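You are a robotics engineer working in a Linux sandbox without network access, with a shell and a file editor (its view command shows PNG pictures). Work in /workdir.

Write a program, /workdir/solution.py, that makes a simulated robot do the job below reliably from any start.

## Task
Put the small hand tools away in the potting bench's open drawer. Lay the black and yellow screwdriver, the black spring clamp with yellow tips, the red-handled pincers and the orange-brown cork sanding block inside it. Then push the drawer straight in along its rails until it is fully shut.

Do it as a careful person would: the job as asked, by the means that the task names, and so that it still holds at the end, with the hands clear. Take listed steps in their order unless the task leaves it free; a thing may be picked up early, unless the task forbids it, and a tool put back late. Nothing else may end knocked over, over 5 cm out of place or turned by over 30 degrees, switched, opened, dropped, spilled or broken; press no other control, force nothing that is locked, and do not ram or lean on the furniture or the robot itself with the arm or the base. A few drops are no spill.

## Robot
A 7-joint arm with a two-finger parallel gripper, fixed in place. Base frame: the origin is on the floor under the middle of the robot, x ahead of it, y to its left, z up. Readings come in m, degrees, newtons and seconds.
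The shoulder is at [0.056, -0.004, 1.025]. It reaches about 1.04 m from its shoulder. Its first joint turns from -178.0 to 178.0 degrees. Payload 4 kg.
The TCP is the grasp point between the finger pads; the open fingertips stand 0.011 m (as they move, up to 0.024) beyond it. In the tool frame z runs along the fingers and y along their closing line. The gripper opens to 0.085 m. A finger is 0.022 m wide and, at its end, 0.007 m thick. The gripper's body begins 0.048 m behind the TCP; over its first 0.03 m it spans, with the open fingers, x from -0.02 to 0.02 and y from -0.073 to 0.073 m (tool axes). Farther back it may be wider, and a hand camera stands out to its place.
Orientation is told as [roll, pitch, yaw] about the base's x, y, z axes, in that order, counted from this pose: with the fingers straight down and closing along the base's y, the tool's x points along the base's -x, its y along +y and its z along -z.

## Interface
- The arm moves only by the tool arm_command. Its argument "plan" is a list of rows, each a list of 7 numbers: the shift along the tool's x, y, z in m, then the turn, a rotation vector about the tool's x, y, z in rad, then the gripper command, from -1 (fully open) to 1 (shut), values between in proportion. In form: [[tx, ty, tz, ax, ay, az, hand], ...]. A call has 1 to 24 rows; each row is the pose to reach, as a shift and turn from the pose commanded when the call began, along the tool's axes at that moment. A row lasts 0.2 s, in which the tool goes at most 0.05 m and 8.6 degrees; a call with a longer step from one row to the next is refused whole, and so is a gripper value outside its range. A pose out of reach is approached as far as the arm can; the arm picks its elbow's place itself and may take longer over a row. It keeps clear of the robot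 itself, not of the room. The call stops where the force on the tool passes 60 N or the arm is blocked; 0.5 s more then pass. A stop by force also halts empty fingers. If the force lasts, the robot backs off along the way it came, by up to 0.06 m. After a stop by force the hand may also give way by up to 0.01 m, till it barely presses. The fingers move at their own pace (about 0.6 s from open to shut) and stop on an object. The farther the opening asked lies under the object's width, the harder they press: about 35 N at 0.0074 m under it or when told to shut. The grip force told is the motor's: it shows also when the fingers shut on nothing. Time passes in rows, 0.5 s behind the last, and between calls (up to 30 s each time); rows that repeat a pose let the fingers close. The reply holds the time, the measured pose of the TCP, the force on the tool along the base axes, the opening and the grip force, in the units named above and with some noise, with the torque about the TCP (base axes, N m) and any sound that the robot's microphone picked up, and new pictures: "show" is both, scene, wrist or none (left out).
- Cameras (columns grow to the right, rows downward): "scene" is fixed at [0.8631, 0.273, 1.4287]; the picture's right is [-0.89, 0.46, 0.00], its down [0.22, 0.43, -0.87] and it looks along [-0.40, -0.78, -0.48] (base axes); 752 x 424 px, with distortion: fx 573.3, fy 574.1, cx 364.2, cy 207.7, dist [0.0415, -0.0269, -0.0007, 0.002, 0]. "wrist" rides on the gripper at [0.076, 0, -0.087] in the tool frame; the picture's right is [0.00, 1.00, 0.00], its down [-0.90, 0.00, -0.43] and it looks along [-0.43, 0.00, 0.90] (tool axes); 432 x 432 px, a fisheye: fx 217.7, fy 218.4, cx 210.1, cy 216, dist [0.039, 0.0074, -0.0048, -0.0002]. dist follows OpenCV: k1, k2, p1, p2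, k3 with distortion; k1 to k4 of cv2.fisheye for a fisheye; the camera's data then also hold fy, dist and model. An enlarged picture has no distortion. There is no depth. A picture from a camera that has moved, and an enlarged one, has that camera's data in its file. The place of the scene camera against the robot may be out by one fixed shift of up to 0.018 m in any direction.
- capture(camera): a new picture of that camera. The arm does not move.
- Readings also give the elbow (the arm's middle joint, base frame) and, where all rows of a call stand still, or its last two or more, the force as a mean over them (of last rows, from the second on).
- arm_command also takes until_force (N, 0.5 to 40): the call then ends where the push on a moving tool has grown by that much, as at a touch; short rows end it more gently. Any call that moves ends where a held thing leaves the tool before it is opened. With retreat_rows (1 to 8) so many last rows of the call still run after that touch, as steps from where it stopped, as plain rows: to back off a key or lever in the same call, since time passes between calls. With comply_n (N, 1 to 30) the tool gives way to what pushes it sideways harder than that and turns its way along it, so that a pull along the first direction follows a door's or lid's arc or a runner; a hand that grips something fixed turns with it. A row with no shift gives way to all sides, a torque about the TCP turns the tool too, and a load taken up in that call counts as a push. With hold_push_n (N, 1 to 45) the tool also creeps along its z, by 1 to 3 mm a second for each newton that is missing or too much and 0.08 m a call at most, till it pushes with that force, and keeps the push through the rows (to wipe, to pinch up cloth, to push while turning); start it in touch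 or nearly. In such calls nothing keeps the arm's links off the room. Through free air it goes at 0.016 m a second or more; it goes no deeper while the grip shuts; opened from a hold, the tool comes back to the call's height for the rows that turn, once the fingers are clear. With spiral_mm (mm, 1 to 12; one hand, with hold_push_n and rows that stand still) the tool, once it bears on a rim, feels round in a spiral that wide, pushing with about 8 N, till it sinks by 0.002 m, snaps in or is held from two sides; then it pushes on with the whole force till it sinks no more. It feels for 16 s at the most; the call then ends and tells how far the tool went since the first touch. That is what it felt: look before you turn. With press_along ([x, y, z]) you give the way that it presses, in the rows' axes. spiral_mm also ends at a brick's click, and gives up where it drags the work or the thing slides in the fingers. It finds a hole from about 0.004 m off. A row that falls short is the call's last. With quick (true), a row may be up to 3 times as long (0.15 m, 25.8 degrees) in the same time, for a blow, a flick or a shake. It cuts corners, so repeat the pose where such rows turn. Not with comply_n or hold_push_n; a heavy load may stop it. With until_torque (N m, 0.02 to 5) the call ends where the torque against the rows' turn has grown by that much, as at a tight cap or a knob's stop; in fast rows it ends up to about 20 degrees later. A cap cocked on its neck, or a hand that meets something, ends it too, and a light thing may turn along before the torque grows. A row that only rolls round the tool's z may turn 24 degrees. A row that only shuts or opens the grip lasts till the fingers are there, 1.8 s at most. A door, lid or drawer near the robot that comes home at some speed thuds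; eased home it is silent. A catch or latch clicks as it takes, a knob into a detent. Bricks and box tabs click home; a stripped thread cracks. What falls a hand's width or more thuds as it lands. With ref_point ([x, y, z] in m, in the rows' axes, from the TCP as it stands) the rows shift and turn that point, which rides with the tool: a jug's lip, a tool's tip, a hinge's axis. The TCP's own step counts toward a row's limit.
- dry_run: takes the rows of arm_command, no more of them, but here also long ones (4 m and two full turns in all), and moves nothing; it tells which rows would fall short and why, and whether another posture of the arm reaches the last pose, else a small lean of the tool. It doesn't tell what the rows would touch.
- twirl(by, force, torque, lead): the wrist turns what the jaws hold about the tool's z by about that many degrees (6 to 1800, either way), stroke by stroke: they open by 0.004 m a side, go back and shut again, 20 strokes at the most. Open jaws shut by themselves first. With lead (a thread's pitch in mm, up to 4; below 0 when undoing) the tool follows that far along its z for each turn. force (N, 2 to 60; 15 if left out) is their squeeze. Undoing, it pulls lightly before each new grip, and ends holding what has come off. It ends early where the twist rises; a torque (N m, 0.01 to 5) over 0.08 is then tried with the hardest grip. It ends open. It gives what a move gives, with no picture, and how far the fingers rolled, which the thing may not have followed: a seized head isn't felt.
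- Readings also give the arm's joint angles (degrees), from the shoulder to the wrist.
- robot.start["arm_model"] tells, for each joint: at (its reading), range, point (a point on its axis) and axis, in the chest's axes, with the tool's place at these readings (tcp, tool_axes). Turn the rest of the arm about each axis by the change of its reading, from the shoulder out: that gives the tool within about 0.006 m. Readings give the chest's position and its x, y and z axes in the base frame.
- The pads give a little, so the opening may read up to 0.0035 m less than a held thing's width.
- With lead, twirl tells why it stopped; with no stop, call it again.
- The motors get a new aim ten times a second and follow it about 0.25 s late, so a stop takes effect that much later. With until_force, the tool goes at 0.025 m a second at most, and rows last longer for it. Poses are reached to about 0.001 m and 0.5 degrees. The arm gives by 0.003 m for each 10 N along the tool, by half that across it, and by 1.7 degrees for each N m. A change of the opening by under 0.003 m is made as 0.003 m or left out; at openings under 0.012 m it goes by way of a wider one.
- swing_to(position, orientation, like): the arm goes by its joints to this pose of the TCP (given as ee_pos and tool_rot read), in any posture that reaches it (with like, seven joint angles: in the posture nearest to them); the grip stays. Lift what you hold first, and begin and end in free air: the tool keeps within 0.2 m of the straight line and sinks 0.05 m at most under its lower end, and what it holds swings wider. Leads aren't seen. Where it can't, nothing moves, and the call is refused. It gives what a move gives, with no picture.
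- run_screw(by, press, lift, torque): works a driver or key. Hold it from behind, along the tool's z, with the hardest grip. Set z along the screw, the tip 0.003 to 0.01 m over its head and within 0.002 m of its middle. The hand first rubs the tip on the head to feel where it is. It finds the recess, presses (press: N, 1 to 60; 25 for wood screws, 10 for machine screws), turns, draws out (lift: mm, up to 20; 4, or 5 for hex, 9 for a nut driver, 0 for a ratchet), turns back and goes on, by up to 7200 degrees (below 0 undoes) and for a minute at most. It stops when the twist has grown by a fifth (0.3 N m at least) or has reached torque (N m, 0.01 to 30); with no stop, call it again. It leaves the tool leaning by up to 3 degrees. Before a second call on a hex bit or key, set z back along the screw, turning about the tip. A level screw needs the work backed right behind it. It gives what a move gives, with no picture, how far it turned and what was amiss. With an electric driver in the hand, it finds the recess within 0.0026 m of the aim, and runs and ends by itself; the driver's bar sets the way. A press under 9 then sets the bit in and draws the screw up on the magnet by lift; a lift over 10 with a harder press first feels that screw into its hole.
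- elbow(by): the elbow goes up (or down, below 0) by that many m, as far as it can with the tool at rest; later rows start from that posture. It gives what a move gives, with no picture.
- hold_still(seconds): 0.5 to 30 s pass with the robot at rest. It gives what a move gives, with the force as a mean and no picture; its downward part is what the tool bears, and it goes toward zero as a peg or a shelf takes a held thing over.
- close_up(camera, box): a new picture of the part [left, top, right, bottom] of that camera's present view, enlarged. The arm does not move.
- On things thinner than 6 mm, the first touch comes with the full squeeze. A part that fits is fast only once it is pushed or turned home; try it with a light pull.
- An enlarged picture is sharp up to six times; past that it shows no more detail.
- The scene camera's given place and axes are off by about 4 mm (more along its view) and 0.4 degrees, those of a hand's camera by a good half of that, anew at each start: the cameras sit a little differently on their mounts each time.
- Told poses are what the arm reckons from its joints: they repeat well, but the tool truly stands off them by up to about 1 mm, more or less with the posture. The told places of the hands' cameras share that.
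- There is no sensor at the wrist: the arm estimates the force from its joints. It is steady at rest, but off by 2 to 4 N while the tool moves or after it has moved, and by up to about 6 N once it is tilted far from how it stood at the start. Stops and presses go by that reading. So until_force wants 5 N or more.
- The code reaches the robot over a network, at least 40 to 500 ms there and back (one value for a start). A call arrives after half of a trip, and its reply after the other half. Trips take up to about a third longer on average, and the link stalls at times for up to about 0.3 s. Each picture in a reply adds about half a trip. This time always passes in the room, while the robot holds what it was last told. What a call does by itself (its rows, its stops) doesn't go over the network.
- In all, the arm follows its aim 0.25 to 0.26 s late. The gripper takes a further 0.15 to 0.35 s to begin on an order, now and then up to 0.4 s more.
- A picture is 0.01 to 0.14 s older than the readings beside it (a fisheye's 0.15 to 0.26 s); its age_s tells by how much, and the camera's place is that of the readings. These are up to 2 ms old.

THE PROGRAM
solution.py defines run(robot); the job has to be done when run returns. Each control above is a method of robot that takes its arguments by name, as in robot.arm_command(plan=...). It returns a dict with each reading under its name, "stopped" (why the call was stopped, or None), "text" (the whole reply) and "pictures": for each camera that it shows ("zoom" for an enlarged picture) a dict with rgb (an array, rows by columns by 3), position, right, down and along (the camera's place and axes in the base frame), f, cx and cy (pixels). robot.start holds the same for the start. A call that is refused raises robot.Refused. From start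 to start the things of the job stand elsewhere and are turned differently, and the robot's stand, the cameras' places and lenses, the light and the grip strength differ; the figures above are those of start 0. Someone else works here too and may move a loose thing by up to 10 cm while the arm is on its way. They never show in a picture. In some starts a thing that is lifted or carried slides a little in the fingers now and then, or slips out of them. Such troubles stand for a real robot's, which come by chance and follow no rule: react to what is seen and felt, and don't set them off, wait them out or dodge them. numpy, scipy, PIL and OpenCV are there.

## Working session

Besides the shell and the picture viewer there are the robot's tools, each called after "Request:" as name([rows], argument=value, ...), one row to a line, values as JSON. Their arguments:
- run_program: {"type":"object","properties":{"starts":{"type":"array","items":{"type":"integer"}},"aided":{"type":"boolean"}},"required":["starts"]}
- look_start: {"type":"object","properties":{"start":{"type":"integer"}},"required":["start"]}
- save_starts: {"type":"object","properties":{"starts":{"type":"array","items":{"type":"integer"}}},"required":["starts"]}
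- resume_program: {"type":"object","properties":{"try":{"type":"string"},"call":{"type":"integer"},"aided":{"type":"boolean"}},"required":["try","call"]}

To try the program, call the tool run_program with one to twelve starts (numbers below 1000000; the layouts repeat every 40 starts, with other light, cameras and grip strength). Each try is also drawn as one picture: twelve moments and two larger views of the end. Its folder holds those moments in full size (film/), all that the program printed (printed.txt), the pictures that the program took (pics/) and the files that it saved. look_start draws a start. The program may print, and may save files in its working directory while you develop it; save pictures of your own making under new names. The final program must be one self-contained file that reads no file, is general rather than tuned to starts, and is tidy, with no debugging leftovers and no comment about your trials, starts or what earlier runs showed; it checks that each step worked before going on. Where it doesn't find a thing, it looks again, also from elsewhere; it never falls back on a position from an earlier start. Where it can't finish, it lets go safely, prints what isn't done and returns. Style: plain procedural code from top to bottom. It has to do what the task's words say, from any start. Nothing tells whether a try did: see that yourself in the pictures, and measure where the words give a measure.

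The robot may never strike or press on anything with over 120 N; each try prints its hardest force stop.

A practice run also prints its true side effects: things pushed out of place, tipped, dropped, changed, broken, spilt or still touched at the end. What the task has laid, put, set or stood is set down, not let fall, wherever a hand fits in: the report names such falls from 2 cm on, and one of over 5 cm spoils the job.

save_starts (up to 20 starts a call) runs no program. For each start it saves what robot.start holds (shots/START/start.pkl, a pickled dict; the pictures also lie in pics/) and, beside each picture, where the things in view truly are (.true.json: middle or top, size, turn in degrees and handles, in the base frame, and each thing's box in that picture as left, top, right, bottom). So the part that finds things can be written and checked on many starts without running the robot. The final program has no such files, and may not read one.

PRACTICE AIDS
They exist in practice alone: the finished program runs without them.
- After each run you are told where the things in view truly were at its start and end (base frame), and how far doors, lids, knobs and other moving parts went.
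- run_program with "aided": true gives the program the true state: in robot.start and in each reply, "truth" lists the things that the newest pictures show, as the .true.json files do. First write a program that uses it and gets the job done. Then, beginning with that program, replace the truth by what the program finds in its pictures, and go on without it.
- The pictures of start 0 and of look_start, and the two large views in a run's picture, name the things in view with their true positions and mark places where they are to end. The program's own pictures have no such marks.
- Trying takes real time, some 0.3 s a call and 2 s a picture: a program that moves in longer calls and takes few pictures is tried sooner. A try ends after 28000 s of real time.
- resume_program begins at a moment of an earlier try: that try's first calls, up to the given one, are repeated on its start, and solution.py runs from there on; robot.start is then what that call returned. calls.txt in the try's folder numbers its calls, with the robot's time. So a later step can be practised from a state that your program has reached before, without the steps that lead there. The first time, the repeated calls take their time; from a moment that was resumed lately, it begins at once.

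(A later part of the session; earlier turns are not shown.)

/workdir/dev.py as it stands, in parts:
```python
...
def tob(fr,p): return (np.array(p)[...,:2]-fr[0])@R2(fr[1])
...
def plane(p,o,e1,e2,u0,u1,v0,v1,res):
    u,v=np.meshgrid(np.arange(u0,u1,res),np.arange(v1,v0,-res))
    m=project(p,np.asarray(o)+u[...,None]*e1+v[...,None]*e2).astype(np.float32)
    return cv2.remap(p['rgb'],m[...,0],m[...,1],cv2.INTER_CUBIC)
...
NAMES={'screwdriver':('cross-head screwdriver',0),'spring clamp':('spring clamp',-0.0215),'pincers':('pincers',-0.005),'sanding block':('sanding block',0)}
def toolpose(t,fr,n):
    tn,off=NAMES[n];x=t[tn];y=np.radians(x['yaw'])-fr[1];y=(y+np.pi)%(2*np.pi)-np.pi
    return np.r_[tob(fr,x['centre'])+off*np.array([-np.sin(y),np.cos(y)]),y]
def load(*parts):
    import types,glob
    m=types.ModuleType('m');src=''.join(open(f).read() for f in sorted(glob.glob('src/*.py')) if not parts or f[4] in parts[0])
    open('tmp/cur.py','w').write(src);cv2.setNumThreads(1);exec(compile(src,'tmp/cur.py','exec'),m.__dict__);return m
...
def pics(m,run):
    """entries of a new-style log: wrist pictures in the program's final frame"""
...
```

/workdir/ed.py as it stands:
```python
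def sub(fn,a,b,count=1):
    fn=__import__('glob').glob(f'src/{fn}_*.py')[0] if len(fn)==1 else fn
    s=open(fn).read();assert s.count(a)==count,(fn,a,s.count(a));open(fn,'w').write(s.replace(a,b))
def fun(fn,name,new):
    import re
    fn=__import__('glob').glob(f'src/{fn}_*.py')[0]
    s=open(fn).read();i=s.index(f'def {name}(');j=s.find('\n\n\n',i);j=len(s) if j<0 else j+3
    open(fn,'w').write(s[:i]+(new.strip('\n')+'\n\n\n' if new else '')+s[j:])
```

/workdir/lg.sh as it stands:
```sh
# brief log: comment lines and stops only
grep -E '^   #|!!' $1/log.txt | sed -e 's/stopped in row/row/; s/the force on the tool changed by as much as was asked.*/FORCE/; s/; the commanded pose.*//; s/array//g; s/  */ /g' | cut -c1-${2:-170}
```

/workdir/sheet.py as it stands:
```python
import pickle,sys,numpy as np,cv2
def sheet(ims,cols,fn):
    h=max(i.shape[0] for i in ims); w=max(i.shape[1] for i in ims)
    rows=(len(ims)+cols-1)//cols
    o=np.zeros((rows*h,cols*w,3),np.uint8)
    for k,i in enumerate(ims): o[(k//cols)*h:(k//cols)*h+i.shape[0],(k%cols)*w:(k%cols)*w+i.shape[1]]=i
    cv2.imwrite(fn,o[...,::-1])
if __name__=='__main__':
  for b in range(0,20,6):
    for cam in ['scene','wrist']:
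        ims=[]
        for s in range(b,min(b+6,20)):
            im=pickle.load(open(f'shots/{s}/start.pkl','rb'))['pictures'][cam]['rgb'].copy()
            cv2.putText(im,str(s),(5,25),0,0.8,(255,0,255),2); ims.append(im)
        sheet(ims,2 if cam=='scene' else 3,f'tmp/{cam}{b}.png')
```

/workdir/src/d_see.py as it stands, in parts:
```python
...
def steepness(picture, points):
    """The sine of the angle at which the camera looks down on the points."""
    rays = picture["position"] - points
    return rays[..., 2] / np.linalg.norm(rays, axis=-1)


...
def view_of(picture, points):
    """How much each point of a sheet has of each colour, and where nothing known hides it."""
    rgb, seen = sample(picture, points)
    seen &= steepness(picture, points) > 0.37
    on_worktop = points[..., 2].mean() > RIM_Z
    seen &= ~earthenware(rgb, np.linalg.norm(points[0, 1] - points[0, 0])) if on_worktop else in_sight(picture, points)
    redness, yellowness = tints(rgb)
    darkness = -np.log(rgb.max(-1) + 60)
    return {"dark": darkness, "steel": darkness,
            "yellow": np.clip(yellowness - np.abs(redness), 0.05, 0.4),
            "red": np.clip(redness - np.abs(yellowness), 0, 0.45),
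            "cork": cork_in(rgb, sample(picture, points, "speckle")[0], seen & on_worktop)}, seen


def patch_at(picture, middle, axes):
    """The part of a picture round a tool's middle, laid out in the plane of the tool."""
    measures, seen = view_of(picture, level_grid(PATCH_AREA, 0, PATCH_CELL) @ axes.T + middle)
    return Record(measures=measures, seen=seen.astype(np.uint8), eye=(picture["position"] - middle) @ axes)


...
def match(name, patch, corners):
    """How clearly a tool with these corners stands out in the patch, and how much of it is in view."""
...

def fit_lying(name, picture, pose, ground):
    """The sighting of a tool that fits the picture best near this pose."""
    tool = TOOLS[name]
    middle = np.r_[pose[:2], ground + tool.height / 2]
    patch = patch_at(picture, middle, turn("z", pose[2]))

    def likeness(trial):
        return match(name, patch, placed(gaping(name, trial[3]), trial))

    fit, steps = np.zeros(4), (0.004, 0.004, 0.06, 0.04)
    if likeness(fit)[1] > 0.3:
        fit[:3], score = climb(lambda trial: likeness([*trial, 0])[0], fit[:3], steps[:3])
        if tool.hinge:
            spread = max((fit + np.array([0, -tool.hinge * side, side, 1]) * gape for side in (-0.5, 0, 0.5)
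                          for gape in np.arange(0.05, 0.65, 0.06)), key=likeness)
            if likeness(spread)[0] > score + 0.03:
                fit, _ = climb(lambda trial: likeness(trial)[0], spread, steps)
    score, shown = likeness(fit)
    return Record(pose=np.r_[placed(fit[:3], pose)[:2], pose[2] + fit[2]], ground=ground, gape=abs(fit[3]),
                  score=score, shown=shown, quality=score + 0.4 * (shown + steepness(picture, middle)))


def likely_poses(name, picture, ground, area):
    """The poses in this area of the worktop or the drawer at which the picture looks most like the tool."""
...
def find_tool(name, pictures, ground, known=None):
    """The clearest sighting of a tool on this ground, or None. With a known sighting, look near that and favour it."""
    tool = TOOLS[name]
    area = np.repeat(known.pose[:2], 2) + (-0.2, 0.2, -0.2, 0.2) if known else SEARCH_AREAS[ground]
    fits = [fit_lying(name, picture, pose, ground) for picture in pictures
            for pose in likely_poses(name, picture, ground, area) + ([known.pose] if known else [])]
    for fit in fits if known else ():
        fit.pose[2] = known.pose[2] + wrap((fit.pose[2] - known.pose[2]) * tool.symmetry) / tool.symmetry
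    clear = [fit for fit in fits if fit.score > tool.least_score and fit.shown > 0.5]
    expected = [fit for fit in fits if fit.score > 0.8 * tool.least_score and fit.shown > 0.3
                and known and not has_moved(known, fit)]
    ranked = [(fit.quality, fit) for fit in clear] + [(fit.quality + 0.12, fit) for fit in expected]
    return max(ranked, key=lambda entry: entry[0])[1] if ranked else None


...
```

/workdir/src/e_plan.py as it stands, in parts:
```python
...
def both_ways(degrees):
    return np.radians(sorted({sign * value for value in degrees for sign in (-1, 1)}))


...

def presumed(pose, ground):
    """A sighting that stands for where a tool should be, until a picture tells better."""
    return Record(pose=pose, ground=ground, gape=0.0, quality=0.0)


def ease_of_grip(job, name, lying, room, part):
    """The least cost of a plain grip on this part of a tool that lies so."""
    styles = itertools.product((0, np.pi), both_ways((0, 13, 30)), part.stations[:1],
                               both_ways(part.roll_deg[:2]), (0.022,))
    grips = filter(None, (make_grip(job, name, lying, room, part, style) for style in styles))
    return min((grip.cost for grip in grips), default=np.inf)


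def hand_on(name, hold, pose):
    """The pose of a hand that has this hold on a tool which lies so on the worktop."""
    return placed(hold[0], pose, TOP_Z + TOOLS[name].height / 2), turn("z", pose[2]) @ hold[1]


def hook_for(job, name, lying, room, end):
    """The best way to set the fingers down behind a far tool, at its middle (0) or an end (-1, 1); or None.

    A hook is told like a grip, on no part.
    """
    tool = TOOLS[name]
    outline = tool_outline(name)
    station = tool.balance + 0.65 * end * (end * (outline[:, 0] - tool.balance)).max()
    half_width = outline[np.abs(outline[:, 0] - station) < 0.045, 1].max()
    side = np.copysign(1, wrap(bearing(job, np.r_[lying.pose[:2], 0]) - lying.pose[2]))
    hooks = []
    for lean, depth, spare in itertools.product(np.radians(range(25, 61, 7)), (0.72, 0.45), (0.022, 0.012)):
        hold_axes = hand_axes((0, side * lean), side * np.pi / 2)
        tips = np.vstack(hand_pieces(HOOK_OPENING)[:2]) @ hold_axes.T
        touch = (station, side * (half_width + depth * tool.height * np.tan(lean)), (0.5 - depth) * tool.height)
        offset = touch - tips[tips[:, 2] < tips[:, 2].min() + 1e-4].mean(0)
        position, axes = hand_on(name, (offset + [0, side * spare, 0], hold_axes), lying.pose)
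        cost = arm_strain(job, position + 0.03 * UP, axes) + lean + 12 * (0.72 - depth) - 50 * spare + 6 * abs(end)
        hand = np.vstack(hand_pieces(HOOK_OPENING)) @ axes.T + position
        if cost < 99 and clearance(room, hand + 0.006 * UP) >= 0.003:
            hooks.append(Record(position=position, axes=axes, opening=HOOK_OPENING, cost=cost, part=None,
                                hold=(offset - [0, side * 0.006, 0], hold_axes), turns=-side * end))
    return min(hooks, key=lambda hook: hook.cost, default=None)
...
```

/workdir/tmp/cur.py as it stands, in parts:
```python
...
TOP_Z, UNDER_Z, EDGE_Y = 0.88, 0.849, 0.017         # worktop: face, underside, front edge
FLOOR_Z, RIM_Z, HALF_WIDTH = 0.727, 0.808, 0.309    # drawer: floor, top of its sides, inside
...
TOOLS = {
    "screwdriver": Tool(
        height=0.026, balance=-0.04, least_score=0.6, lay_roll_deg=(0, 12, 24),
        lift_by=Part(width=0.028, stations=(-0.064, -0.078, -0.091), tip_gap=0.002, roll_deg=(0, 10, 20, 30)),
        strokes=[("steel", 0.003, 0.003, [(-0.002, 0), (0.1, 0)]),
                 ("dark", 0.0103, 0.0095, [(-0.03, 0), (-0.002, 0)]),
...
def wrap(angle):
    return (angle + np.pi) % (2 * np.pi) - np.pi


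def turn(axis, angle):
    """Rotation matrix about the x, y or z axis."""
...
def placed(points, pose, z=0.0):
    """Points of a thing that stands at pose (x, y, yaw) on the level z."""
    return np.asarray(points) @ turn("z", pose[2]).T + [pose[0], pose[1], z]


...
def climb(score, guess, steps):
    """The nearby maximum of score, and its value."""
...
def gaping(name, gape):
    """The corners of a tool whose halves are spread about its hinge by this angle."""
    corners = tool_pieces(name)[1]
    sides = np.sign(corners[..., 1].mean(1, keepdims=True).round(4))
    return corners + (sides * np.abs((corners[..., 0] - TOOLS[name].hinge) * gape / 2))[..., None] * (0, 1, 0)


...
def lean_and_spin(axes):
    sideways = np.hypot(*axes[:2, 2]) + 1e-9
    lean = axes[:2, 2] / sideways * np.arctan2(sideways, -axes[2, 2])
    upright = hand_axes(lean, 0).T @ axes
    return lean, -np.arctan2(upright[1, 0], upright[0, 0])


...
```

Request:
run_program(starts=[41,42,43,44,45,48,50,53,60,47], aided=true)

```text
start 41: the program ran to its end; ended at 499 s after 150 calls; force stops 0; side effects: none; picture: runs/023_start41/film.png
truly, at the start (base frame, m): cross-head screwdriver middle [0.832, 0.064, 0.893], turned 177.0 degrees; left potting bench drawer inside top [0.712, 0.079, 0.727], turned -90.0 degrees; spring clamp middle [0.867, -0.046, 0.892], turned 148.0 degrees; pincers middle [0.798, -0.215, 0.887], turned 16.0 degrees; sanding block middle [0.83, 0.192, 0.895], turned 34.0 degrees; left potting bench drawer middle [0.615, 0.079, 0.759], slid to 0.3 (shut 0.0, open 0.385); vice screw bar middle [0.658, 0.37, 0.926], turned to 0.0 degrees (shut 0.0, open 200.0); vice jaw middle [0.733, 0.37, 0.95], slid to 0.0 (shut 0.0, open 0.08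)
truly, at the end (base frame, m): left potting bench drawer middle [0.915, 0.079, 0.759], slid to 0.0 (shut 0.0, open 0.385); vice screw bar middle [0.658, 0.37, 0.926], turned to 0.0 degrees (shut 0.0, open 200.0); vice jaw middle [0.733, 0.37, 0.95], slid to 0.0 (shut 0.0, open 0.08)
truly, parts that move: left potting bench drawer slides from 0 (shut) to 385 (open) mm: 300 at the start, -0 to 300 on the way, 0 at the end; vice screw bar turns from 0 (shut) to 200 (open) degrees: 0 at the start, 0 to 0 on the way, 0 at the end; vice jaw slides from 0 (shut) to 80 (open) mm: 0 at the start, 0 to 0 on the way, 0 at the end; pincers handle turns from 0 (shut) to 35 (open) degrees: 0 at the start, 0 to 0 on the way, -0 at the end; right potting bench drawer slides from 0 (shut) to 385 (open) mm: 0 at the start, 0 to 0 on the way, 0 at the end
The four tools are in the drawer and it is shut.

start 42: the program ran to its end; ended at 322 s after 104 calls; force stops 0; side effects: pincers was dropped, not set down; picture: runs/023_start42/film.png
truly, at the start (base frame, m): cross-head screwdriver middle [0.593, 0.552, 0.893], turned 4.0 degrees; left potting bench drawer inside top [0.412, 0.453, 0.727], turned -45.0 degrees; spring clamp middle [0.628, 0.418, 0.892], turned 51.0 degrees; pincers middle [0.692, 0.284, 0.887], turned -146.0 degrees; sanding block middle [0.489, 0.786, 0.895], turned -146.0 degrees; left potting bench drawer middle [0.344, 0.385, 0.759], slid to 0.3 (shut 0.0, open 0.385); vice screw bar middle [0.168, 0.621, 0.926], turned to 0.0 degrees (shut 0.0, open 200.0); vice jaw middle [0.221, 0.674, 0.95], slid to 0.0 (shut 0.0, open 0.08)
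truly, at the end (base frame, m): left potting bench drawer middle [0.556, 0.597, 0.759], slid to 0.0 (shut 0.0, open 0.385); vice screw bar middle [0.168, 0.621, 0.926], turned to 0.0 degrees (shut 0.0, open 200.0); vice jaw middle [0.221, 0.674, 0.95], slid to 0.0 (shut 0.0, open 0.08)
truly, parts that move: left potting bench drawer slides from 0 (shut) to 385 (open) mm: 300 at the start, -0 to 300.3 on the way, 0 at the end; vice screw bar turns from 0 (shut) to 200 (open) degrees: 0 at the start, 0 to 0 on the way, 0 at the end; vice jaw slides from 0 (shut) to 80 (open) mm: 0 at the start, 0 to 0 on the way, 0 at the end; pincers handle turns from 0 (shut) to 35 (open) degrees: 0 at the start, 0 to 27.6 on the way, 0.2 at the end; right potting bench drawer slides from 0 (shut) to 385 (open) mm: 0 at the start, 0 to 0 on the way, 0 at the end
The pincers slipped out of the fingers.
The four tools are in the drawer and it is shut.

start 43: the program ran to its end; ended at 377 s after 119 calls; force stops 0; side effects: none; picture: runs/023_start43/film.png
truly, at the start (base frame, m): cross-head screwdriver middle [0.466, 0.551, 0.893], turned -45.0 degrees; left potting bench drawer inside top [0.342, 0.524, 0.727], turned -45.0 degrees; spring clamp middle [0.279, 0.638, 0.892], turned 130.0 degrees; pincers middle [0.633, 0.559, 0.887], turned 117.0 degrees; sanding block middle [0.422, 0.742, 0.895], turned 30.0 degrees; left potting bench drawer middle [0.273, 0.455, 0.759], slid to 0.3 (shut 0.0, open 0.385); masking tape middle [0.385, 0.327, 0.739], turned -45.0 degrees
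truly, at the end (base frame, m): left potting bench drawer middle [0.485, 0.667, 0.759], slid to 0.0 (shut 0.0, open 0.385); vice screw bar middle [0.098, 0.691, 0.926], turned to 0.0 degrees (shut 0.0, open 200.0); vice jaw middle [0.15, 0.744, 0.95], slid to 0.0 (shut 0.0, open 0.08)
truly, parts that move: left potting bench drawer slides from 0 (shut) to 385 (open) mm: 300 at the start, -0 to 300 on the way, 0 at the end; vice screw bar turns from 0 (shut) to 200 (open) degrees: 0 at the start, 0 to 0 on the way, 0 at the end; vice jaw slides from 0 (shut) to 80 (open) mm: 0 at the start, 0 to 0 on the way, 0 at the end; pincers handle turns from 0 (shut) to 35 (open) degrees: 0 at the start, 0 to 0.1 on the way, 0.1 at the end
The four tools are in the drawer and it is shut.

start 44: the program ran to its end; ended at 473 s after 143 calls; force stops 0; side effects: none; picture: runs/023_start44/film.png
truly, at the start (base frame, m): cross-head screwdriver middle [0.318, 0.636, 0.893], turned -26.0 degrees; left potting bench drawer inside top [0.342, 0.524, 0.727], turned -45.0 degrees; spring clamp middle [0.475, 0.533, 0.892], turned -158.0 degrees; pincers middle [0.551, 0.444, 0.887], turned 32.0 degrees; sanding block middle [0.393, 0.737, 0.895], turned -42.0 degrees; left potting bench drawer middle [0.273, 0.455, 0.759], slid to 0.3 (shut 0.0, open 0.385)
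truly, at the end (base frame, m): left potting bench drawer middle [0.485, 0.667, 0.759], slid to 0.0 (shut 0.0, open 0.385); vice screw bar middle [0.098, 0.691, 0.926], turned to 0.0 degrees (shut 0.0, open 200.0); vice jaw middle [0.15, 0.744, 0.95], slid to 0.0 (shut 0.0, open 0.08)
truly, parts that move: left potting bench drawer slides from 0 (shut) to 385 (open) mm: 300 at the start, -0 to 300 on the way, 0 at the end; pincers handle turns from 0 (shut) to 35 (open) degrees: -0 at the start, -0 to -0 on the way, 0 at the end; vice screw bar turns from 0 (shut) to 200 (open) degrees: 0 at the start, 0 to 0 on the way, 0 at the end; vice jaw slides from 0 (shut) to 80 (open) mm: 0 at the start, 0 to 0 on the way, 0 at the end
The screwdriver slipped out of the fingers.
The pincers slipped out of the fingers.
The four tools are in the drawer and it is shut.

start 45: the program ran to its end; ended at 332 s after 103 calls; force stops 0; side effects: none; picture: runs/023_start45/film.png
truly, at the start (base frame, m): cross-head screwdriver middle [0.672, -0.46, 0.893], turned -45.0 degrees; left potting bench drawer inside top [0.559, -0.377, 0.727], turned -135.0 degrees; spring clamp middle [0.643, -0.586, 0.892], turned -94.0 degrees; pincers middle [0.429, -0.596, 0.887], turned -107.0 degrees; sanding block middle [0.718, -0.398, 0.895], turned 133.0 degrees; left potting bench drawer middle [0.491, -0.308, 0.759], slid to 0.3 (shut 0.0, open 0.385)
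truly, at the end (base frame, m): left potting bench drawer middle [0.703, -0.52, 0.759], slid to 0.0 (shut 0.0, open 0.385); vice screw bar middle [0.727, -0.133, 0.926], turned to 0.0 degrees (shut 0.0, open 200.0); vice jaw middle [0.78, -0.186, 0.95], slid to 0.0 (shut 0.0, open 0.08)
truly, parts that move: left potting bench drawer slides from 0 (shut) to 385 (open) mm: 300 at the start, -0 to 300 on the way, 0 at the end; pincers handle turns from 0 (shut) to 35 (open) degrees: 0 at the start, 0 to 0 on the way, 0 at the end; vice screw bar turns from 0 (shut) to 200 (open) degrees: 0 at the start, 0 to 0 on the way, 0 at the end; vice jaw slides from 0 (shut) to 80 (open) mm: 0 at the start, 0 to 0 on the way, 0 at the end
The four tools are in the drawer and it is shut.

start 48: the program ran to its end; ended at 351 s after 110 calls; force stops 0; side effects: none; picture: runs/023_start48/film.png
truly, at the start (base frame, m): cross-head screwdriver middle [0.592, -0.452, 0.893], turned -52.0 degrees; left potting bench drawer inside top [0.453, -0.412, 0.727], turned -135.0 degrees; spring clamp middle [0.533, -0.589, 0.892], turned 141.0 degrees; pincers middle [0.301, -0.637, 0.887], turned 39.0 degrees; sanding block middle [0.629, -0.389, 0.895], turned -45.0 degrees; left potting bench drawer middle [0.385, -0.343, 0.759], slid to 0.3 (shut 0.0, open 0.385); pincers handle middle [0.306, -0.653, 0.887], turned to 0.0 degrees (shut 0.0, open 35.0); masking tape middle [0.257, -0.456, 0.739], turned -135.0 degrees; folding rule middle [0.448, -0.237, 0.744], turned -135.0 degrees; vice screw bar middle [0.621, -0.168, 0.926], turned to 0.0 degrees (shut 0.0, open 200.0)
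truly, at the end (base frame, m): left potting bench drawer middle [0.597, -0.556, 0.759], slid to 0.0 (shut 0.0, open 0.385); vice screw bar middle [0.621, -0.168, 0.926], turned to 0.0 degrees (shut 0.0, open 200.0); vice jaw middle [0.674, -0.221, 0.95], slid to 0.0 (shut 0.0, open 0.08)
truly, parts that move: left potting bench drawer slides from 0 (shut) to 385 (open) mm: 300 at the start, -0 to 300 on the way, 0 at the end; pincers handle turns from 0 (shut) to 35 (open) degrees: 0 at the start, 0 to 0 on the way, -0 at the end; vice screw bar turns from 0 (shut) to 200 (open) degrees: 0 at the start, 0 to 0 on the way, 0 at the end; vice jaw slides from 0 (shut) to 80 (open) mm: 0 at the start, 0 to 0 on the way, 0 at the end; right potting bench drawer slides from 0 (shut) to 385 (open) mm: 0 at the start, 0 to 0 on the way, 0 at the end
The four tools are in the drawer and it is shut.

start 50: the program ran to its end; ended at 395 s after 125 calls; force stops 0; side effects: none; picture: runs/023_start50/film.png
truly, at the start (base frame, m): cross-head screwdriver middle [0.574, 0.396, 0.893], turned 101.0 degrees; left potting bench drawer inside top [0.483, 0.382, 0.727], turned -45.0 degrees; spring clamp middle [0.803, 0.226, 0.892], turned -137.0 degrees; pincers middle [0.738, 0.348, 0.887], turned -142.0 degrees; sanding block middle [0.515, 0.614, 0.895], turned -118.0 degrees; left potting bench drawer middle [0.414, 0.314, 0.759], slid to 0.3 (shut 0.0, open 0.385); vice screw bar middle [0.239, 0.55, 0.926], turned to 0.0 degrees (shut 0.0, open 200.0); vice jaw middle [0.292, 0.603, 0.95], slid to 0.0 (shut 0.0, open 0.08)
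truly, at the end (base frame, m): left potting bench drawer middle [0.627, 0.526, 0.759], slid to 0.0 (shut 0.0, open 0.385); vice screw bar middle [0.239, 0.55, 0.926], turned to 0.0 degrees (shut 0.0, open 200.0); vice jaw middle [0.292, 0.603, 0.95], slid to 0.0 (shut 0.0, open 0.08)
truly, parts that move: left potting bench drawer slides from 0 (shut) to 385 (open) mm: 300 at the start, -0 to 300 on the way, 0 at the end; vice screw bar turns from 0 (shut) to 200 (open) degrees: 0 at the start, 0 to 0 on the way, 0 at the end; vice jaw slides from 0 (shut) to 80 (open) mm: 0 at the start, 0 to 0 on the way, 0 at the end; pincers handle turns from 0 (shut) to 35 (open) degrees: 0 at the start, 0 to 0.1 on the way, 0.1 at the end; right potting bench drawer slides from 0 (shut) to 385 (open) mm: 0 at the start, 0 to 0 on the way, 0 at the end
The spring clamp slipped out of the fingers.
The four tools are in the drawer and it is shut.

start 53: the program ran to its end; ended at 341 s after 117 calls; force stops 0; side effects: none; picture: runs/023_start53/film.png
truly, at the start (base frame, m): cross-head screwdriver middle [0.495, 0.565, 0.893], turned 45.0 degrees; left potting bench drawer inside top [0.412, 0.453, 0.727], turned -45.0 degrees; spring clamp middle [0.57, 0.459, 0.892], turned -144.0 degrees; pincers middle [0.701, 0.385, 0.887], turned 34.0 degrees; sanding block middle [0.459, 0.662, 0.895], turned 88.0 degrees; left potting bench drawer middle [0.344, 0.385, 0.759], slid to 0.3 (shut 0.0, open 0.385); vice screw bar middle [0.168, 0.621, 0.926], turned to 0.0 degrees (shut 0.0, open 200.0); vice jaw middle [0.221, 0.674, 0.95], slid to 0.0 (shut 0.0, open 0.08); folding rule middle [0.237, 0.448, 0.744], turned -45.0 degrees; pencil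 middle [0.301, 0.483, 0.731], turned -45.0 degrees
truly, at the end (base frame, m): left potting bench drawer middle [0.556, 0.597, 0.759], slid to 0.0 (shut 0.0, open 0.385); vice screw bar middle [0.168, 0.621, 0.926], turned to 0.0 degrees (shut 0.0, open 200.0); vice jaw middle [0.221, 0.674, 0.95], slid to 0.0 (shut 0.0, open 0.08)
truly, parts that move: left potting bench drawer slides from 0 (shut) to 385 (open) mm: 300 at the start, -0 to 300 on the way, 0 at the end; vice screw bar turns from 0 (shut) to 200 (open) degrees: 0 at the start, 0 to 0 on the way, 0 at the end; vice jaw slides from 0 (shut) to 80 (open) mm: 0 at the start, 0 to 0 on the way, 0 at the end; pincers handle turns from 0 (shut) to 35 (open) degrees: 0 at the start, 0 to 21.1 on the way, -0 at the end
The four tools are in the drawer and it is shut.

start 60: the program ran to its end; ended at 390 s after 108 calls; force stops 0; side effects: pincers tipped; pincers was dropped, not set down; picture: runs/023_start60/film.png
truly, at the start (base frame, m): cross-head screwdriver middle [0.566, 0.454, 0.893], turned 33.0 degrees; left potting bench drawer inside top [0.483, 0.382, 0.727], turned -45.0 degrees; spring clamp middle [0.677, 0.338, 0.892], turned 92.0 degrees; pincers middle [0.8, 0.197, 0.887], turned -113.0 degrees; sanding block middle [0.465, 0.501, 0.895], turned 32.0 degrees; left potting bench drawer middle [0.414, 0.314, 0.759], slid to 0.3 (shut 0.0, open 0.385); vice screw bar middle [0.239, 0.55, 0.926], turned to 0.0 degrees (shut 0.0, open 200.0); vice jaw middle [0.292, 0.603, 0.95], slid to 0.0 (shut 0.0, open 0.08); folding rule middle [0.308, 0.377, 0.744], turned -45.0 degrees
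truly, at the end (base frame, m): left potting bench drawer middle [0.627, 0.526, 0.759], slid to 0.0 (shut 0.0, open 0.385); vice screw bar middle [0.239, 0.55, 0.926], turned to 0.0 degrees (shut 0.0, open 200.0); vice jaw middle [0.292, 0.603, 0.95], slid to 0.0 (shut 0.0, open 0.08)
truly, parts that move: left potting bench drawer slides from 0 (shut) to 385 (open) mm: 300 at the start, -0 to 300 on the way, 0 at the end; vice screw bar turns from 0 (shut) to 200 (open) degrees: 0 at the start, 0 to 0 on the way, 0 at the end; vice jaw slides from 0 (shut) to 80 (open) mm: 0 at the start, 0 to 0 on the way, 0 at the end; pincers handle turns from 0 (shut) to 35 (open) degrees: 0 at the start, 0 to 4 on the way, 4 at the end; right potting bench drawer slides from 0 (shut) to 385 (open) mm: 0 at the start, 0 to 0 on the way, 0 at the end
The pincers slipped out of the fingers.
The four tools are in the drawer and it is shut.

start 47: the program ran to its end; ended at 444 s after 143 calls; force stops 0; side effects: none; picture: runs/023_start47/film.png
truly, at the start (base frame, m): cross-head screwdriver middle [0.654, -0.422, 0.893], turned 131.0 degrees; left potting bench drawer inside top [0.559, -0.377, 0.727], turned -135.0 degrees; spring clamp middle [0.603, -0.609, 0.892], turned 147.0 degrees; pincers middle [0.263, -0.759, 0.887], turned 55.0 degrees; sanding block middle [0.794, -0.391, 0.895], turned -108.0 degrees; left potting bench drawer middle [0.491, -0.308, 0.759], slid to 0.3 (shut 0.0, open 0.385); masking tape middle [0.363, -0.421, 0.739], turned -135.0 degrees
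truly, at the end (base frame, m): left potting bench drawer middle [0.703, -0.52, 0.759], slid to 0.0 (shut 0.0, open 0.385); vice screw bar middle [0.727, -0.133, 0.926], turned to 0.0 degrees (shut 0.0, open 200.0); vice jaw middle [0.78, -0.186, 0.95], slid to 0.0 (shut 0.0, open 0.08)
truly, parts that move: left potting bench drawer slides from 0 (shut) to 385 (open) mm: 300 at the start, -0 to 300 on the way, 0 at the end; vice screw bar turns from 0 (shut) to 200 (open) degrees: 0 at the start, 0 to 0 on the way, 0 at the end; vice jaw slides from 0 (shut) to 80 (open) mm: 0 at the start, 0 to 0 on the way, 0 at the end; pincers handle turns from 0 (shut) to 35 (open) degrees: 0 at the start, 0 to 0 on the way, 0 at the end; right potting bench drawer slides from 0 (shut) to 385 (open) mm: 0 at the start, 0 to 0 on the way, 0 at the end
The four tools are in the drawer and it is shut.
```

```bash
cd /workdir && for s in 42 60; do echo == $s; grep -n -E 'pinc' runs/023_start$s/log.txt | sed -e 's/stopped in row/row/; s/the force on the tool changed by as much as was asked.*/FORCE/; s/; the commanded pose.*//; s/array//g; s/  */ /g' | cut -c1-260; done
```

```text
== 42
10: # survey [scre [ 58.6 200.7 49.1] T 0.83/1.00 err[-1.2 2.7 0.4]] [spri [199. 131.8 96.1] T 0.76/1.00 err[0.7 2.9 0.4]] [pinc [315.2 80.7 258.7] T 0.80/1.00 err[-0.7 -0.3 0. ]] [sand [-178.1 292. 78.1] T 0.87/1.00 err[ 1. -0.7 -0.6]]
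61: # choose_berth pincers (([-129., -45., -160.]), 'g0.727 slide 0.027 cost 11.4 grip 1.4', ([180.013, 0. , -10. , 0. , 22. ]), ([-3., 8.]))
62:57 185.0 travel<reach_round:pincers<take_hold:pincers [ 305.6 56.5 1007.1] F [0.8, 0.2, 0.7] w 0.0851 0.0 [ 23 61 -15 14 13 106 8]
63: # follow_tools [pinc [316.6 78.8 258.8] T 0.79/1.00 err[1. 1.5 0.1]]
64:59 190.8 straight<reach_round:pincers<take_hold:pincers [315.4 77.3 927.4] F [0.2, -0.6, 1.0] w 0.0673 0.1 [ 22 65 -15 20 13 96 7]
65: # follow_tools [pinc [317.2 78.7 259.1] T 0.76/1.00 err[1. 2. 0.3]]
66:61 194.1 straight<reach_round:pincers<take_hold:pincers [316.4 77. 897.9] F [0.9, -0.4, -0.1] w 0.0673 0.1 [ 21 64 -15 27 13 90 6]
67:62 196.1 set_opening<take_hold:pincers<pick_up:pincers [317.5 76.9 902.4] F [2.0, -2.0, 4.2] w 0.0449 39.6 [ 21 64 -15 27 13 90 6]
68:63 197.9 straight<pick_up:pincers<stow:pincers [315.5 75.3 952.9] F [0.1, 0.1, -2.9] w 0.0449 39.6 [ 23 65 -14 15 13 101 8]
69: # pick_up pincers True
70: # held pincers [ 2. 2. 15.] tilt 0
71:65 201.8 travel<lay_down:pincers<stow:pincers [118.4 8.3 952.9] F [2.1, -1.6, 0.5] w 0.0 30.0 [ 32 39 -13 69 7 69 -40] !! row 9: the held thing left the tool
72: # lay_down pincers False
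73:66 202.8 straight<rise_clear<stow:pincers [118.3 8.8 970.3] F [2.1, -0.8, -2.7] w 0.0 30.1 [ 32 38 -14 67 7 72 -39]
74:67 204.8 travel<look_from<stow:pincers [ 200.4 -130.2 1060.3] F [1.3, -1.5, -0.6] w 0.0851 0.1 [ 3 8 -26 99 1 53 8]
75:69 207.7 travel<look_from<stow:pincers [-120.8 -210.4 1059.9] F [1.5, -1.0, -0.4] w 0.0851 0.0 [ 30 3 -49 106 11 54 -25]
77:71 215.3 travel<look_from<stow:pincers [ -70.2 30.3 1099.2] F [0.2, -1.3, -0.2] w 0.0851 0.1 [ 35 25 -41 79 31 54 -29]
78:73 218.7 travel<look_from<stow:pincers [ 320.2 0.3 1100.2] F [-0.5, 0.8, -0.3] w 0.0851 0.0 [ -8 27 -41 77 16 51 2]
79: # find_missing [sand [-178.1 292. 78.1] T 0.87/1.00 err[ 1. -0.7 -0.6]] [scre [ 8.5 -149.8 -183.9] D 0.72/1.00 err[ 0.3 -3.7 -2.6]] [spri [ 57.1 -36. -129. ] D 0.51/0.96 err[-0.3 -0.1 0.3]] [pinc [232.9 -18.3 185.4] D 0.68/0.90 err[-4.5 -6.8 4.7] Z0.780 ti
== 60
10: # survey [scre [ 8.2 109.5 77.6] T 0.86/1.00 err[-1.5 -0.9 -0.4]] [spri [184.4 123.9 137.1] T 0.77/0.94 err[-0.7 -1.5 0.1]] [pinc [352.1 92.5 291.7] T 0.79/1.00 err[ 1.1 1.5 -0.2]] [sand [-97.3 74.2 76.9] T 0.89/1.00 err[ 1. 0.6 -0.1]]
58:54 211.1 travel<rake_nearer:pincers<stow_next:pincers [ 361.8 101.2 1033.3] F [-0.8, 1.3, 1.0] w 0.0851 0.0 [ 34 50 24 45 10 59 -49]
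59: # follow_tools [pinc [353.2 91. 292. ] T 0.81/0.66 err[2.9 2. 0. ]]
60:56 215.0 straight<rake_nearer:pincers<stow_next:pincers [398.2 112.9 952.1] F [-1.3, 0.5, 1.1] w 0.0502 0.1 [ 31 57 24 46 10 51 -50]
61:57 217.9 straight<rake_nearer:pincers<stow_next:pincers [398.3 112.8 906.8] F [-0.2, 0.0, 1.0] w 0.0502 0.1 [ 32 59 24 50 10 45 -52]
62:58 220.2 straight<rake_nearer:pincers<stow_next:pincers [372.2 104.1 907.9] F [-0.3, 0.4, 1.2] w 0.0502 0.2 [ 35 57 26 57 11 43 -55]
63:59 227.3 straight<rake_nearer:pincers<stow_next:pincers [223.8 79.2 907.9] F [-0.2, -1.1, 3.1] w 0.0505 0.1 [ 54 50 32 74 14 40 -69]
64:60 229.1 straight<rise_clear<look_again:pincers [225.3 78.7 969.4] F [-0.9, 1.2, -0.6] w 0.0502 0.0 [ 53 46 32 70 14 48 -65]
65:61 230.7 travel<look_again:pincers<rake_nearer:pincers [ 189.9 64.8 1016. ] F [0.6, 1.1, 0.1] w 0.0851 0.0 [ 58 41 33 70 15 54 -66]
66: # follow_tools [pinc [208.4 62.2 296.5] T 0.74/0.86 err[ 2.6 1.9 -0.4]]
67: # rake_nearer pincers None cost 3.5 want [204.2 67.1 291.7] got [208.4 62.2 296.5]
68: # choose_berth pincers (([ 81., -33., -130.]), 'g0.727 slide 0.063 cost 15.7 grip 2.1', ([ 0., -6., -10., 0., 22.]), ([4., 5.]))
69:63 242.7 travel<reach_round:pincers<take_hold:pincers [ 211.7 56. 1010.2] F [-0.4, -0.1, 0.1] w 0.0851 0.0 [ 28 54 28 30 -28 96 -124]
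70: # follow_tools [pinc [206.9 62.5 296.7] T 0.81/1.00 err[ 1.7 0.7 -0.3]]
71:65 249.6 straight<reach_round:pincers<take_hold:pincers [208.3 59.9 929.8] F [0.3, -0.7, 1.5] w 0.0673 0.0 [ 31 55 28 44 -27 82 -120]
72: # follow_tools [pinc [207.6 62.5 296.7] T 0.78/0.99 err[ 2. 1.4 -0.3]]
73:67 254.0 straight<reach_round:pincers<take_hold:pincers [209.3 59.6 900.3] F [0.1, -0.8, 1.1] w 0.0673 0.1 [ 31 56 27 47 -28 78 -119]
74:68 256.1 set_opening<take_hold:pincers<pick_up:pincers [209. 59.9 903. ] F [0.7, 0.1, 3.5] w 0.0445 43.5 [ 32 55 27 48 -28 78 -119]
75:69 258.3 straight<pick_up:pincers<stow:pincers [209.5 60.1 955.8] F [0.3, -0.3, -3.0] w 0.0445 43.2 [ 30 54 27 40 -27 86 -121]
76: # pick_up pincers True
77: # held pincers [-4. -4. 17.] tilt 0
78:71 262.0 travel<lay_down:pincers<stow:pincers [180.1 23.7 953.4] F [-0.1, -0.7, 0.0] w 0.0255 2.1 [ 31 45 17 58 -16 75 -57] !! heard: thud row 10: the held thing left the tool
79: # lay_down pincers False
80:72 263.2 straight<rise_clear<stow:pincers [179.9 23.2 969.8] F [0.1, 0.1, -0.5] w 0.0 24.3 [ 31 44 17 56 -15 78 -58]
81:73 266.4 travel<look_from<stow:pincers [ 200.1 -130.4 1060.4] F [0.8, 1.0, 0.1] w 0.0847 0.0 [15 12 2 94 -8 55 21]
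82:75 270.1 travel<look_from<stow:pincers [-120.4 -210.3 1060.1] F [1.0, -1.1, 1.6] w 0.0847 0.0 [ 37 -5 -22 112 1 53 -9]
84:77 278.6 travel<look_from<stow:pincers [ -69.8 30.5 1100.2] F [-0.4, -1.2, 2.1] w 0.0847 0.1 [ 36 19 -18 83 12 48 -11]
85:79 282.6 travel<look_from<stow:pincers [ 319.8 -0.1 1099.8] F [-0.2, -1.1, 2.0] w 0.0847 0.1 [ 0 29 -14 67 -3 55 19]
86: # find_missing [sand [-97.3 74.2 76.9] T 0.89/1.00 err[ 1. 0.6 -0.1]] [scre [ 8.8 -151.2 -172.6] D 0.71/1.00 err[ 0.5 -2.8 -1.6]] [spri [-122.8 -23.7 -120. ] D 0.54/1.00 err[-0.7 -2.9 0.1]] [pinc [152.5 -27.3 12.3] D 0.78/1.00 err[ 1.8 12.7 -1.6] gape0.06]
```

```bash
cd /workdir && cat > tmp/v1.py <<'E'
from dev import *
m=load()
ims=[]
for run,ns in [('023_start42',(68,70)),('023_start60',(74,76))]:
    row=[]
    for d in pics(m,run):
        if d.n in ns:
            p=d.get();row.append(p['rgb']);t=d.e['truth']['pincers'];print(d.n,tob(d.fr,t['centre']),t)
    ims.append(np.hstack(row))
cv2.imwrite('tmp/o.png',cv2.resize(np.vstack(ims)[...,::-1],None,fx=1.15,fy=1.15))
E
python3 - < tmp/v1.py; grep -h -B1 -A1 'left the tool' runs/0{1,2}*/log.txt | grep 'left the tool' | sed -e 's/  */ /g' | awk '{print $3}' | sort | uniq -c
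```

```text
68 [ 0.22855139 -0.03010078] {'name': 'pincers', 'centre': [0.55, 0.271, 0.78], 'size': [0.214, 0.045, 0.015], 'yaw': 136.0, 'tilt': 26, 'foot_top_z': [0.727, 0.833]}
70 [ 0.22855139 -0.03010078] {'name': 'pincers', 'centre': [0.55, 0.271, 0.78], 'size': [0.214, 0.045, 0.015], 'yaw': 136.0, 'tilt': 26, 'foot_top_z': [0.727, 0.833]}
74 [ 0.15260186 -0.03521105] {'name': 'pincers', 'centre': [0.565, 0.248, 0.734], 'size': [0.214, 0.045, 0.015], 'yaw': -31.0, 'tilt': 180, 'foot_top_z': [0.726, 0.742]}
76 [ 0.15260186 -0.03521105] {'name': 'pincers', 'centre': [0.565, 0.248, 0.734], 'size': [0.214, 0.045, 0.015], 'yaw': -31.0, 'tilt': 180, 'foot_top_z': [0.726, 0.742]}
      2 straight<lay_down:pincers<stow:pincers
      1 straight<lay_down:sanding
      2 straight<lay_down:screwdriver<stow:screwdriver
      2 straight<pick_up:pincers<stow:pincers
      2 straight<pick_up:sanding
      7 straight<pick_up:screwdriver<stow:screwdriver
      5 straight<pick_up:spring
      1 straight<rise_clear<stow_tools
      4 travel<lay_down:pincers<stow:pincers
      1 travel<lay_down:screwdriver<stow:screwdriver
```

View /workdir/tmp/o.png

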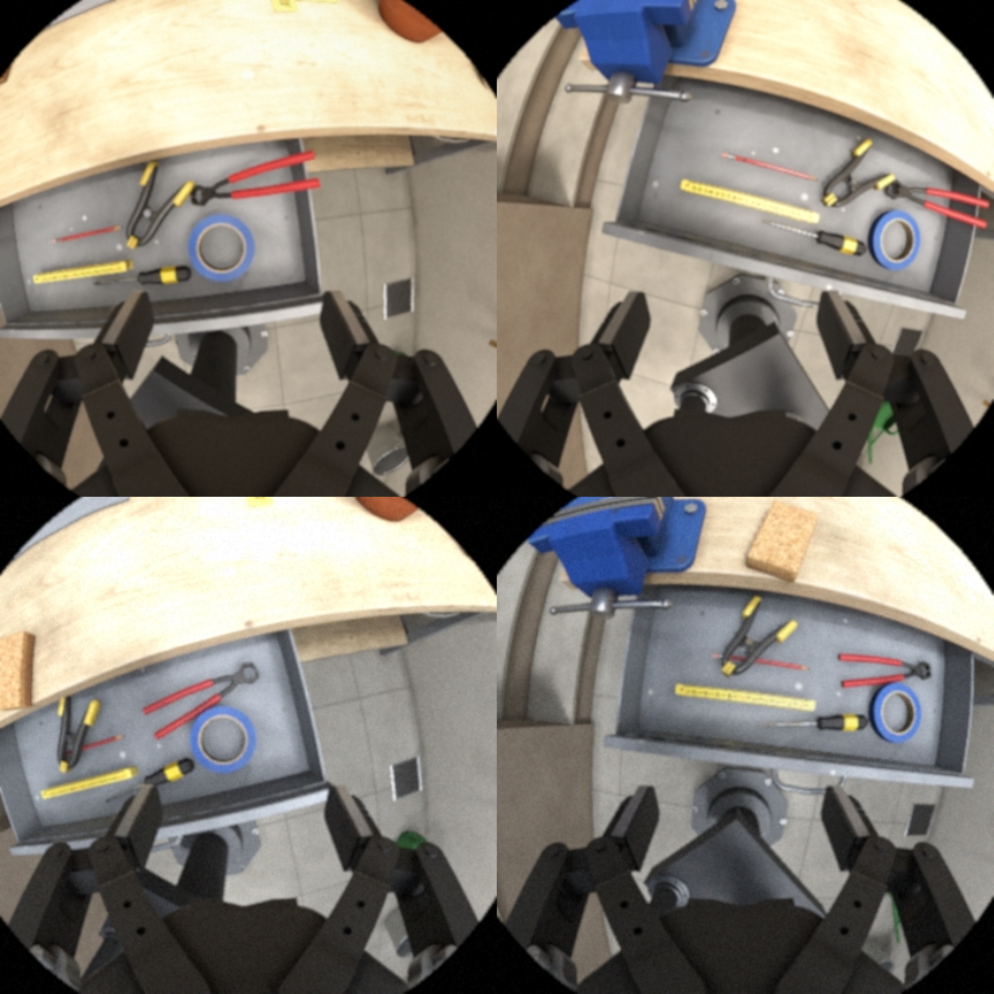

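```bash
cd /workdir && python3 - <<'E'
import glob,re
n=0
for f in sorted(glob.glob('runs/0[12]*/log.txt')):
    L=open(f).read().split('\n');cur=None
    for l in L:
        if re.match(r'\d+ [\d.]+ set_opening<take_hold:pincers<pick_up',l): cur=[];n+=1;last=prevb
        if 'choose_berth pincers' in l: prevb=re.sub(r'\s+',' ',l.split('array')[2])[:36] if l.count('array')>1 else ''
        if cur is not None:
            g=re.search(r' w ([\d.]+) ([\d.]+)',l)
            if g and 'let_go' not in l: cur.append('%.1f/%d'%(float(g[1])*1000,float(g[2])))
            h=re.search(r'held pincers \[(.*)\] tilt (\d+)',l)
            if h: cur.append('['+re.sub(r'\s+',' ',h[1]).replace('.','').strip()+' t'+h[2]+']')
            if 'left the tool' in l or 'let_go' in l:
                ws=[float(c.split('/')[0]) for c in cur if '/' in c]
                if max(ws)-min(ws)>0.35: print(f[5:-8],last,*cur,'LEFT' if 'left the' in l else '')
                cur=None
print(n)
E
```

```text
020_start14 ([180.013, 0. , -10. , 0. , 22. ]),  44.7/30 44.7/30 [4 3 14 t0] 0.0/22 LEFT
021_start19 ([ 0. , 30.002, -10. , 0. , 22. ]),  44.0/24 44.0/24 [-7 -4 17 t0] 43.5/23 [-11 -4 17 t7] 43.5/23 43.5/23 [-12 -4 17 t7] 43.5/23 43.5/23 43.2/23 43.2/23 43.2/23 [-13 -4 17 t22] 43.2/22 43.2/22 [-13 -3 17 t22] 43.2/22 
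021_start23 ([180.013, 0. , -10. , 0. , 22. ]),  45.1/42 45.1/42 [0 4 16 t0] 44.4/39 [6 4 17 t2] 44.4/39 44.4/39 [6 4 18 t2] 44.4/38 
022_start16 ([ 0. , 30.002, -10. , 0. , 22. ]),  44.7/21 44.7/22 [-3 -3 18 t0] 44.1/21 [-7 -4 20 t1] 44.1/20 44.1/20 [-8 -3 18 t0] 44.1/20 
022_start17 ([180.013, 6. , -10. , 0. , 22. ]),  44.8/39 43.9/36 [8 4 17 t1] 43.9/36 [7 3 16 t9] 43.9/36 43.9/36 [8 3 16 t9] 43.9/36 
022_start22 ([180.013, 6. , -10. , 0. , 22. ]),  45.1/41 45.1/41 [1 3 16 t0] 44.3/39 [4 4 16 t9] 44.3/39 44.3/39 [4 4 16 t9] 44.3/39 
023_start41 ([ 0. , 40.003, -10. , 0. , 22. ]),  44.5/43 44.5/43 [-7 -3 16 t0] 44.2/43 [-8 -4 17 t1] 44.2/43 43.2/40 [-12 -3 16 t4] 43.2/40 
023_start42 ([180.013, 0. , -10. , 0. , 22. ]),  44.9/39 44.9/39 [2 2 15 t0] 0.0/30 LEFT
023_start44 ([ 0. , 30.002, -10. , 0. , 22. ]),  44.4/23 0.0/14 LEFT
023_start47 ([180.013, 0. , -10. , 0. , 22. ]),  45.2/39 45.2/38 [1 3 15 t0] 45.2/38 [0 3 14 t9] 44.7/37 44.7/36 [3 3 15 t9] 44.7/37 
023_start48 ([180.013, 6. , -10. , 0. , 22. ]),  45.0/40 45.0/39 [2 3 17 t1] 44.3/36 [6 4 16 t18] 44.3/36 44.3/36 [6 2 17 t18] 44.3/36 
023_start60 ([ 0., -6., -10., 0., 22.]),  44.5/43 44.5/43 [-4 -4 17 t0] 25.5/2 LEFT
34
```

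```bash
cd /workdir && cp -r src tmp/src_023 && cat > tmp/e4.py <<'E'
from ed import *
import re
# move presumed to d_see
s=open('src/e_plan.py').read()
i=s.index('def presumed');j=s.index('def ease_of_grip')
open('src/e_plan.py','w').write(s[:i]+s[j:])
fun('d','fit_lying','''def presumed(pose, ground):
    """A sighting of a tool that lies flat at this pose, until a picture tells better.

    The middle of a tool that is propped on something is higher by `lift`, and its plane is turned by `tilt`.
    """
    return Record(pose=pose, ground=ground, lift=0.0, tilt=np.eye(3), gape=0.0, quality=0.0)


def tool_frame(name, lying):
    """The middle and the axes of a tool that lies so."""
    middle = np.r_[lying.pose[:2], lying.ground + lying.lift + TOOLS[name].height / 2]
    return middle, lying.tilt @ turn("z", lying.pose[2])


def fit_lying(name, picture, guess):
    """The sighting of a tool that fits the picture best near this guess and in its plane."""
    tool = TOOLS[name]
    middle, axes = tool_frame(name, guess)
    patch = patch_at(picture, middle, axes)

    def likeness(trial):
        return match(name, patch, placed(gaping(name, trial[3]), trial))

    fit, steps = np.zeros(4), (0.004, 0.004, 0.06, 0.04)
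    if likeness(fit)[1] > 0.3:
        fit[:3], score = climb(lambda trial: likeness([*trial, 0])[0], fit[:3], steps[:3])
        if tool.hinge:
            spread = max((fit + np.array([0, -tool.hinge * side, side, 1]) * gape for side in (-0.5, 0, 0.5)
                          for gape in np.arange(0.05, 0.65, 0.06)), key=likeness)
            if likeness(spread)[0] > score + 0.03:
                fit, _ = climb(lambda trial: likeness(trial)[0], spread, steps)
    score, shown = likeness(fit)
    shift = axes[:, :2] @ fit[:2]
    return Record(pose=guess.pose + [*shift[:2], fit[2]], ground=guess.ground, lift=guess.lift + shift[2],
                  tilt=guess.tilt, gape=abs(fit[3]), score=score, shown=shown, eye=picture["position"],
                  quality=score + 0.4 * (shown + steepness(picture, middle)))


def fit_propped(name, pictures, flat):
    """The sighting of a tool that fits all the pictures, where it may be propped up instead of lying flat."""
    corners = gaping(name, flat.gape)

    def refined(middle, axes, freedom):
        patches = [patch_at(picture, middle, axes) for picture in pictures]

        def likeness(trial):
            trial = trial * freedom
            moved = Rotation.from_rotvec(trial[3:]).apply(corners.reshape(-1, 3)).reshape(corners.shape) + trial[:3]
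            return np.mean([match(name, patch, moved)[0] for patch in patches])

        fit, score = climb(likeness, np.zeros(6), (0.005, 0.005, 0.005, 0.15, 0.06, 0.06))
        fit *= freedom
        return score, middle + axes @ fit[:3], axes @ Rotation.from_rotvec(fit[3:]).as_matrix()

    middle, axes = tool_frame(name, flat)
    ray = (flat.eye - middle) / (flat.eye - middle)[2]
    freedom = np.array([1, 1, 1, np.ptp(corners[..., 1]) > 0.03, 1, 1])
    guesses = [(middle + ray * (0.01 + 0.08 * abs(pitch)), axes @ turn("y", pitch)) for pitch in both_ways((0, 13, 28))]
    best = max((refined(*guess, freedom) for guess in guesses), key=lambda fit: fit[0])
    score, raised, tilted = refined(*best[1:], freedom)
    FLAT = refined(middle, axes, np.array([1, 1, 0, 0, 0, 1]))[0]
    lean, yaw = lean_and_spin(tilted @ turn("x", np.pi))
    return Record(**{**vars(flat), "pose": np.r_[raised[:2], yaw], "lift": raised[2] - middle[2],
                     "tilt": tilted @ turn("z", -yaw), "s3": score, "s2": FLAT})
''')
sub('d','''    fits = [fit_lying(name, picture, pose, ground) for picture in pictures
            for pose in likely_poses(name, picture, ground, area) + ([known.pose] if known else [])]''',
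'''    fits = [fit_lying(name, picture, presumed(pose, ground)) for picture in pictures
            for pose in likely_poses(name, picture, ground, area)]
    fits += [fit_lying(name, picture, known) for picture in pictures if known]''')
sub('d','''    on_worktop = points[..., 2].mean() > RIM_Z''','''    on_worktop = points[..., 2].mean() > UNDER_Z''')
E
python3 - < tmp/e4.py
cat > tmp/p1.py <<'E'
from dev import *
import time,sys
m=load()
for run,n0 in [('023_start42',68),('023_start60',74)]:
    D=[d for d in pics(m,run) if d.n in(n0,n0+2)];P=[d.get() for d in D];d=D[0]
    for n in list(m.TOOLS)[:3]:
        f=m.find_tool(n,P,m.FLOOR_Z);t0=time.time();g=m.fit_propped(n,P,f)
        t=d.e['truth'][NAMES[n][0]];tp=toolpose(d.e['truth'],d.fr,n)
        mid,ax=m.tool_frame(n,g)
        print(run,n,'%.1fs flat %.2f 3d %.2f'%(time.time()-t0,g.s2,g.s3),'err',((mid-[*tp[:2],t['centre'][2]])*1000).round(),'yaw',np.degrees(m.wrap(g.pose[2]-tp[2])).round(),'pitch,roll',np.degrees(np.arcsin(ax[2,:2])).round(),'true tilt',t['tilt'],'lift %.3f'%g.lift)
E
python3 - < tmp/p1.py
```

```text
023_start42 screwdriver 2.1s flat 0.66 3d 0.70 err [1. 3. 4.] yaw -3.0 pitch,roll [6. 1.] true tilt 1 lift 0.004
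023_start42 spring clamp 2.5s flat 0.45 3d 0.50 err [-3.  1. -6.] yaw 0.0 pitch,roll [1. 4.] true tilt 2 lift -0.007
023_start42 pincers 2.3s flat 0.50 3d 0.69 err [-5.  0. -2.] yaw -5.0 pitch,roll [-29.  18.] true tilt 26 lift 0.044
023_start60 screwdriver 5.1s flat 0.73 3d 0.75 err [1. 2. 9.] yaw -1.0 pitch,roll [10. -0.] true tilt 1 lift 0.009
023_start60 spring clamp 3.2s flat 0.53 3d 0.58 err [-3.  2. -6.] yaw -0.0 pitch,roll [2. 9.] true tilt 4 lift -0.002
023_start60 pincers 3.3s flat 0.80 3d 0.80 err [-0. 13.  2.] yaw -1.0 pitch,roll [-3. -1.] true tilt 180 lift 0.002
```

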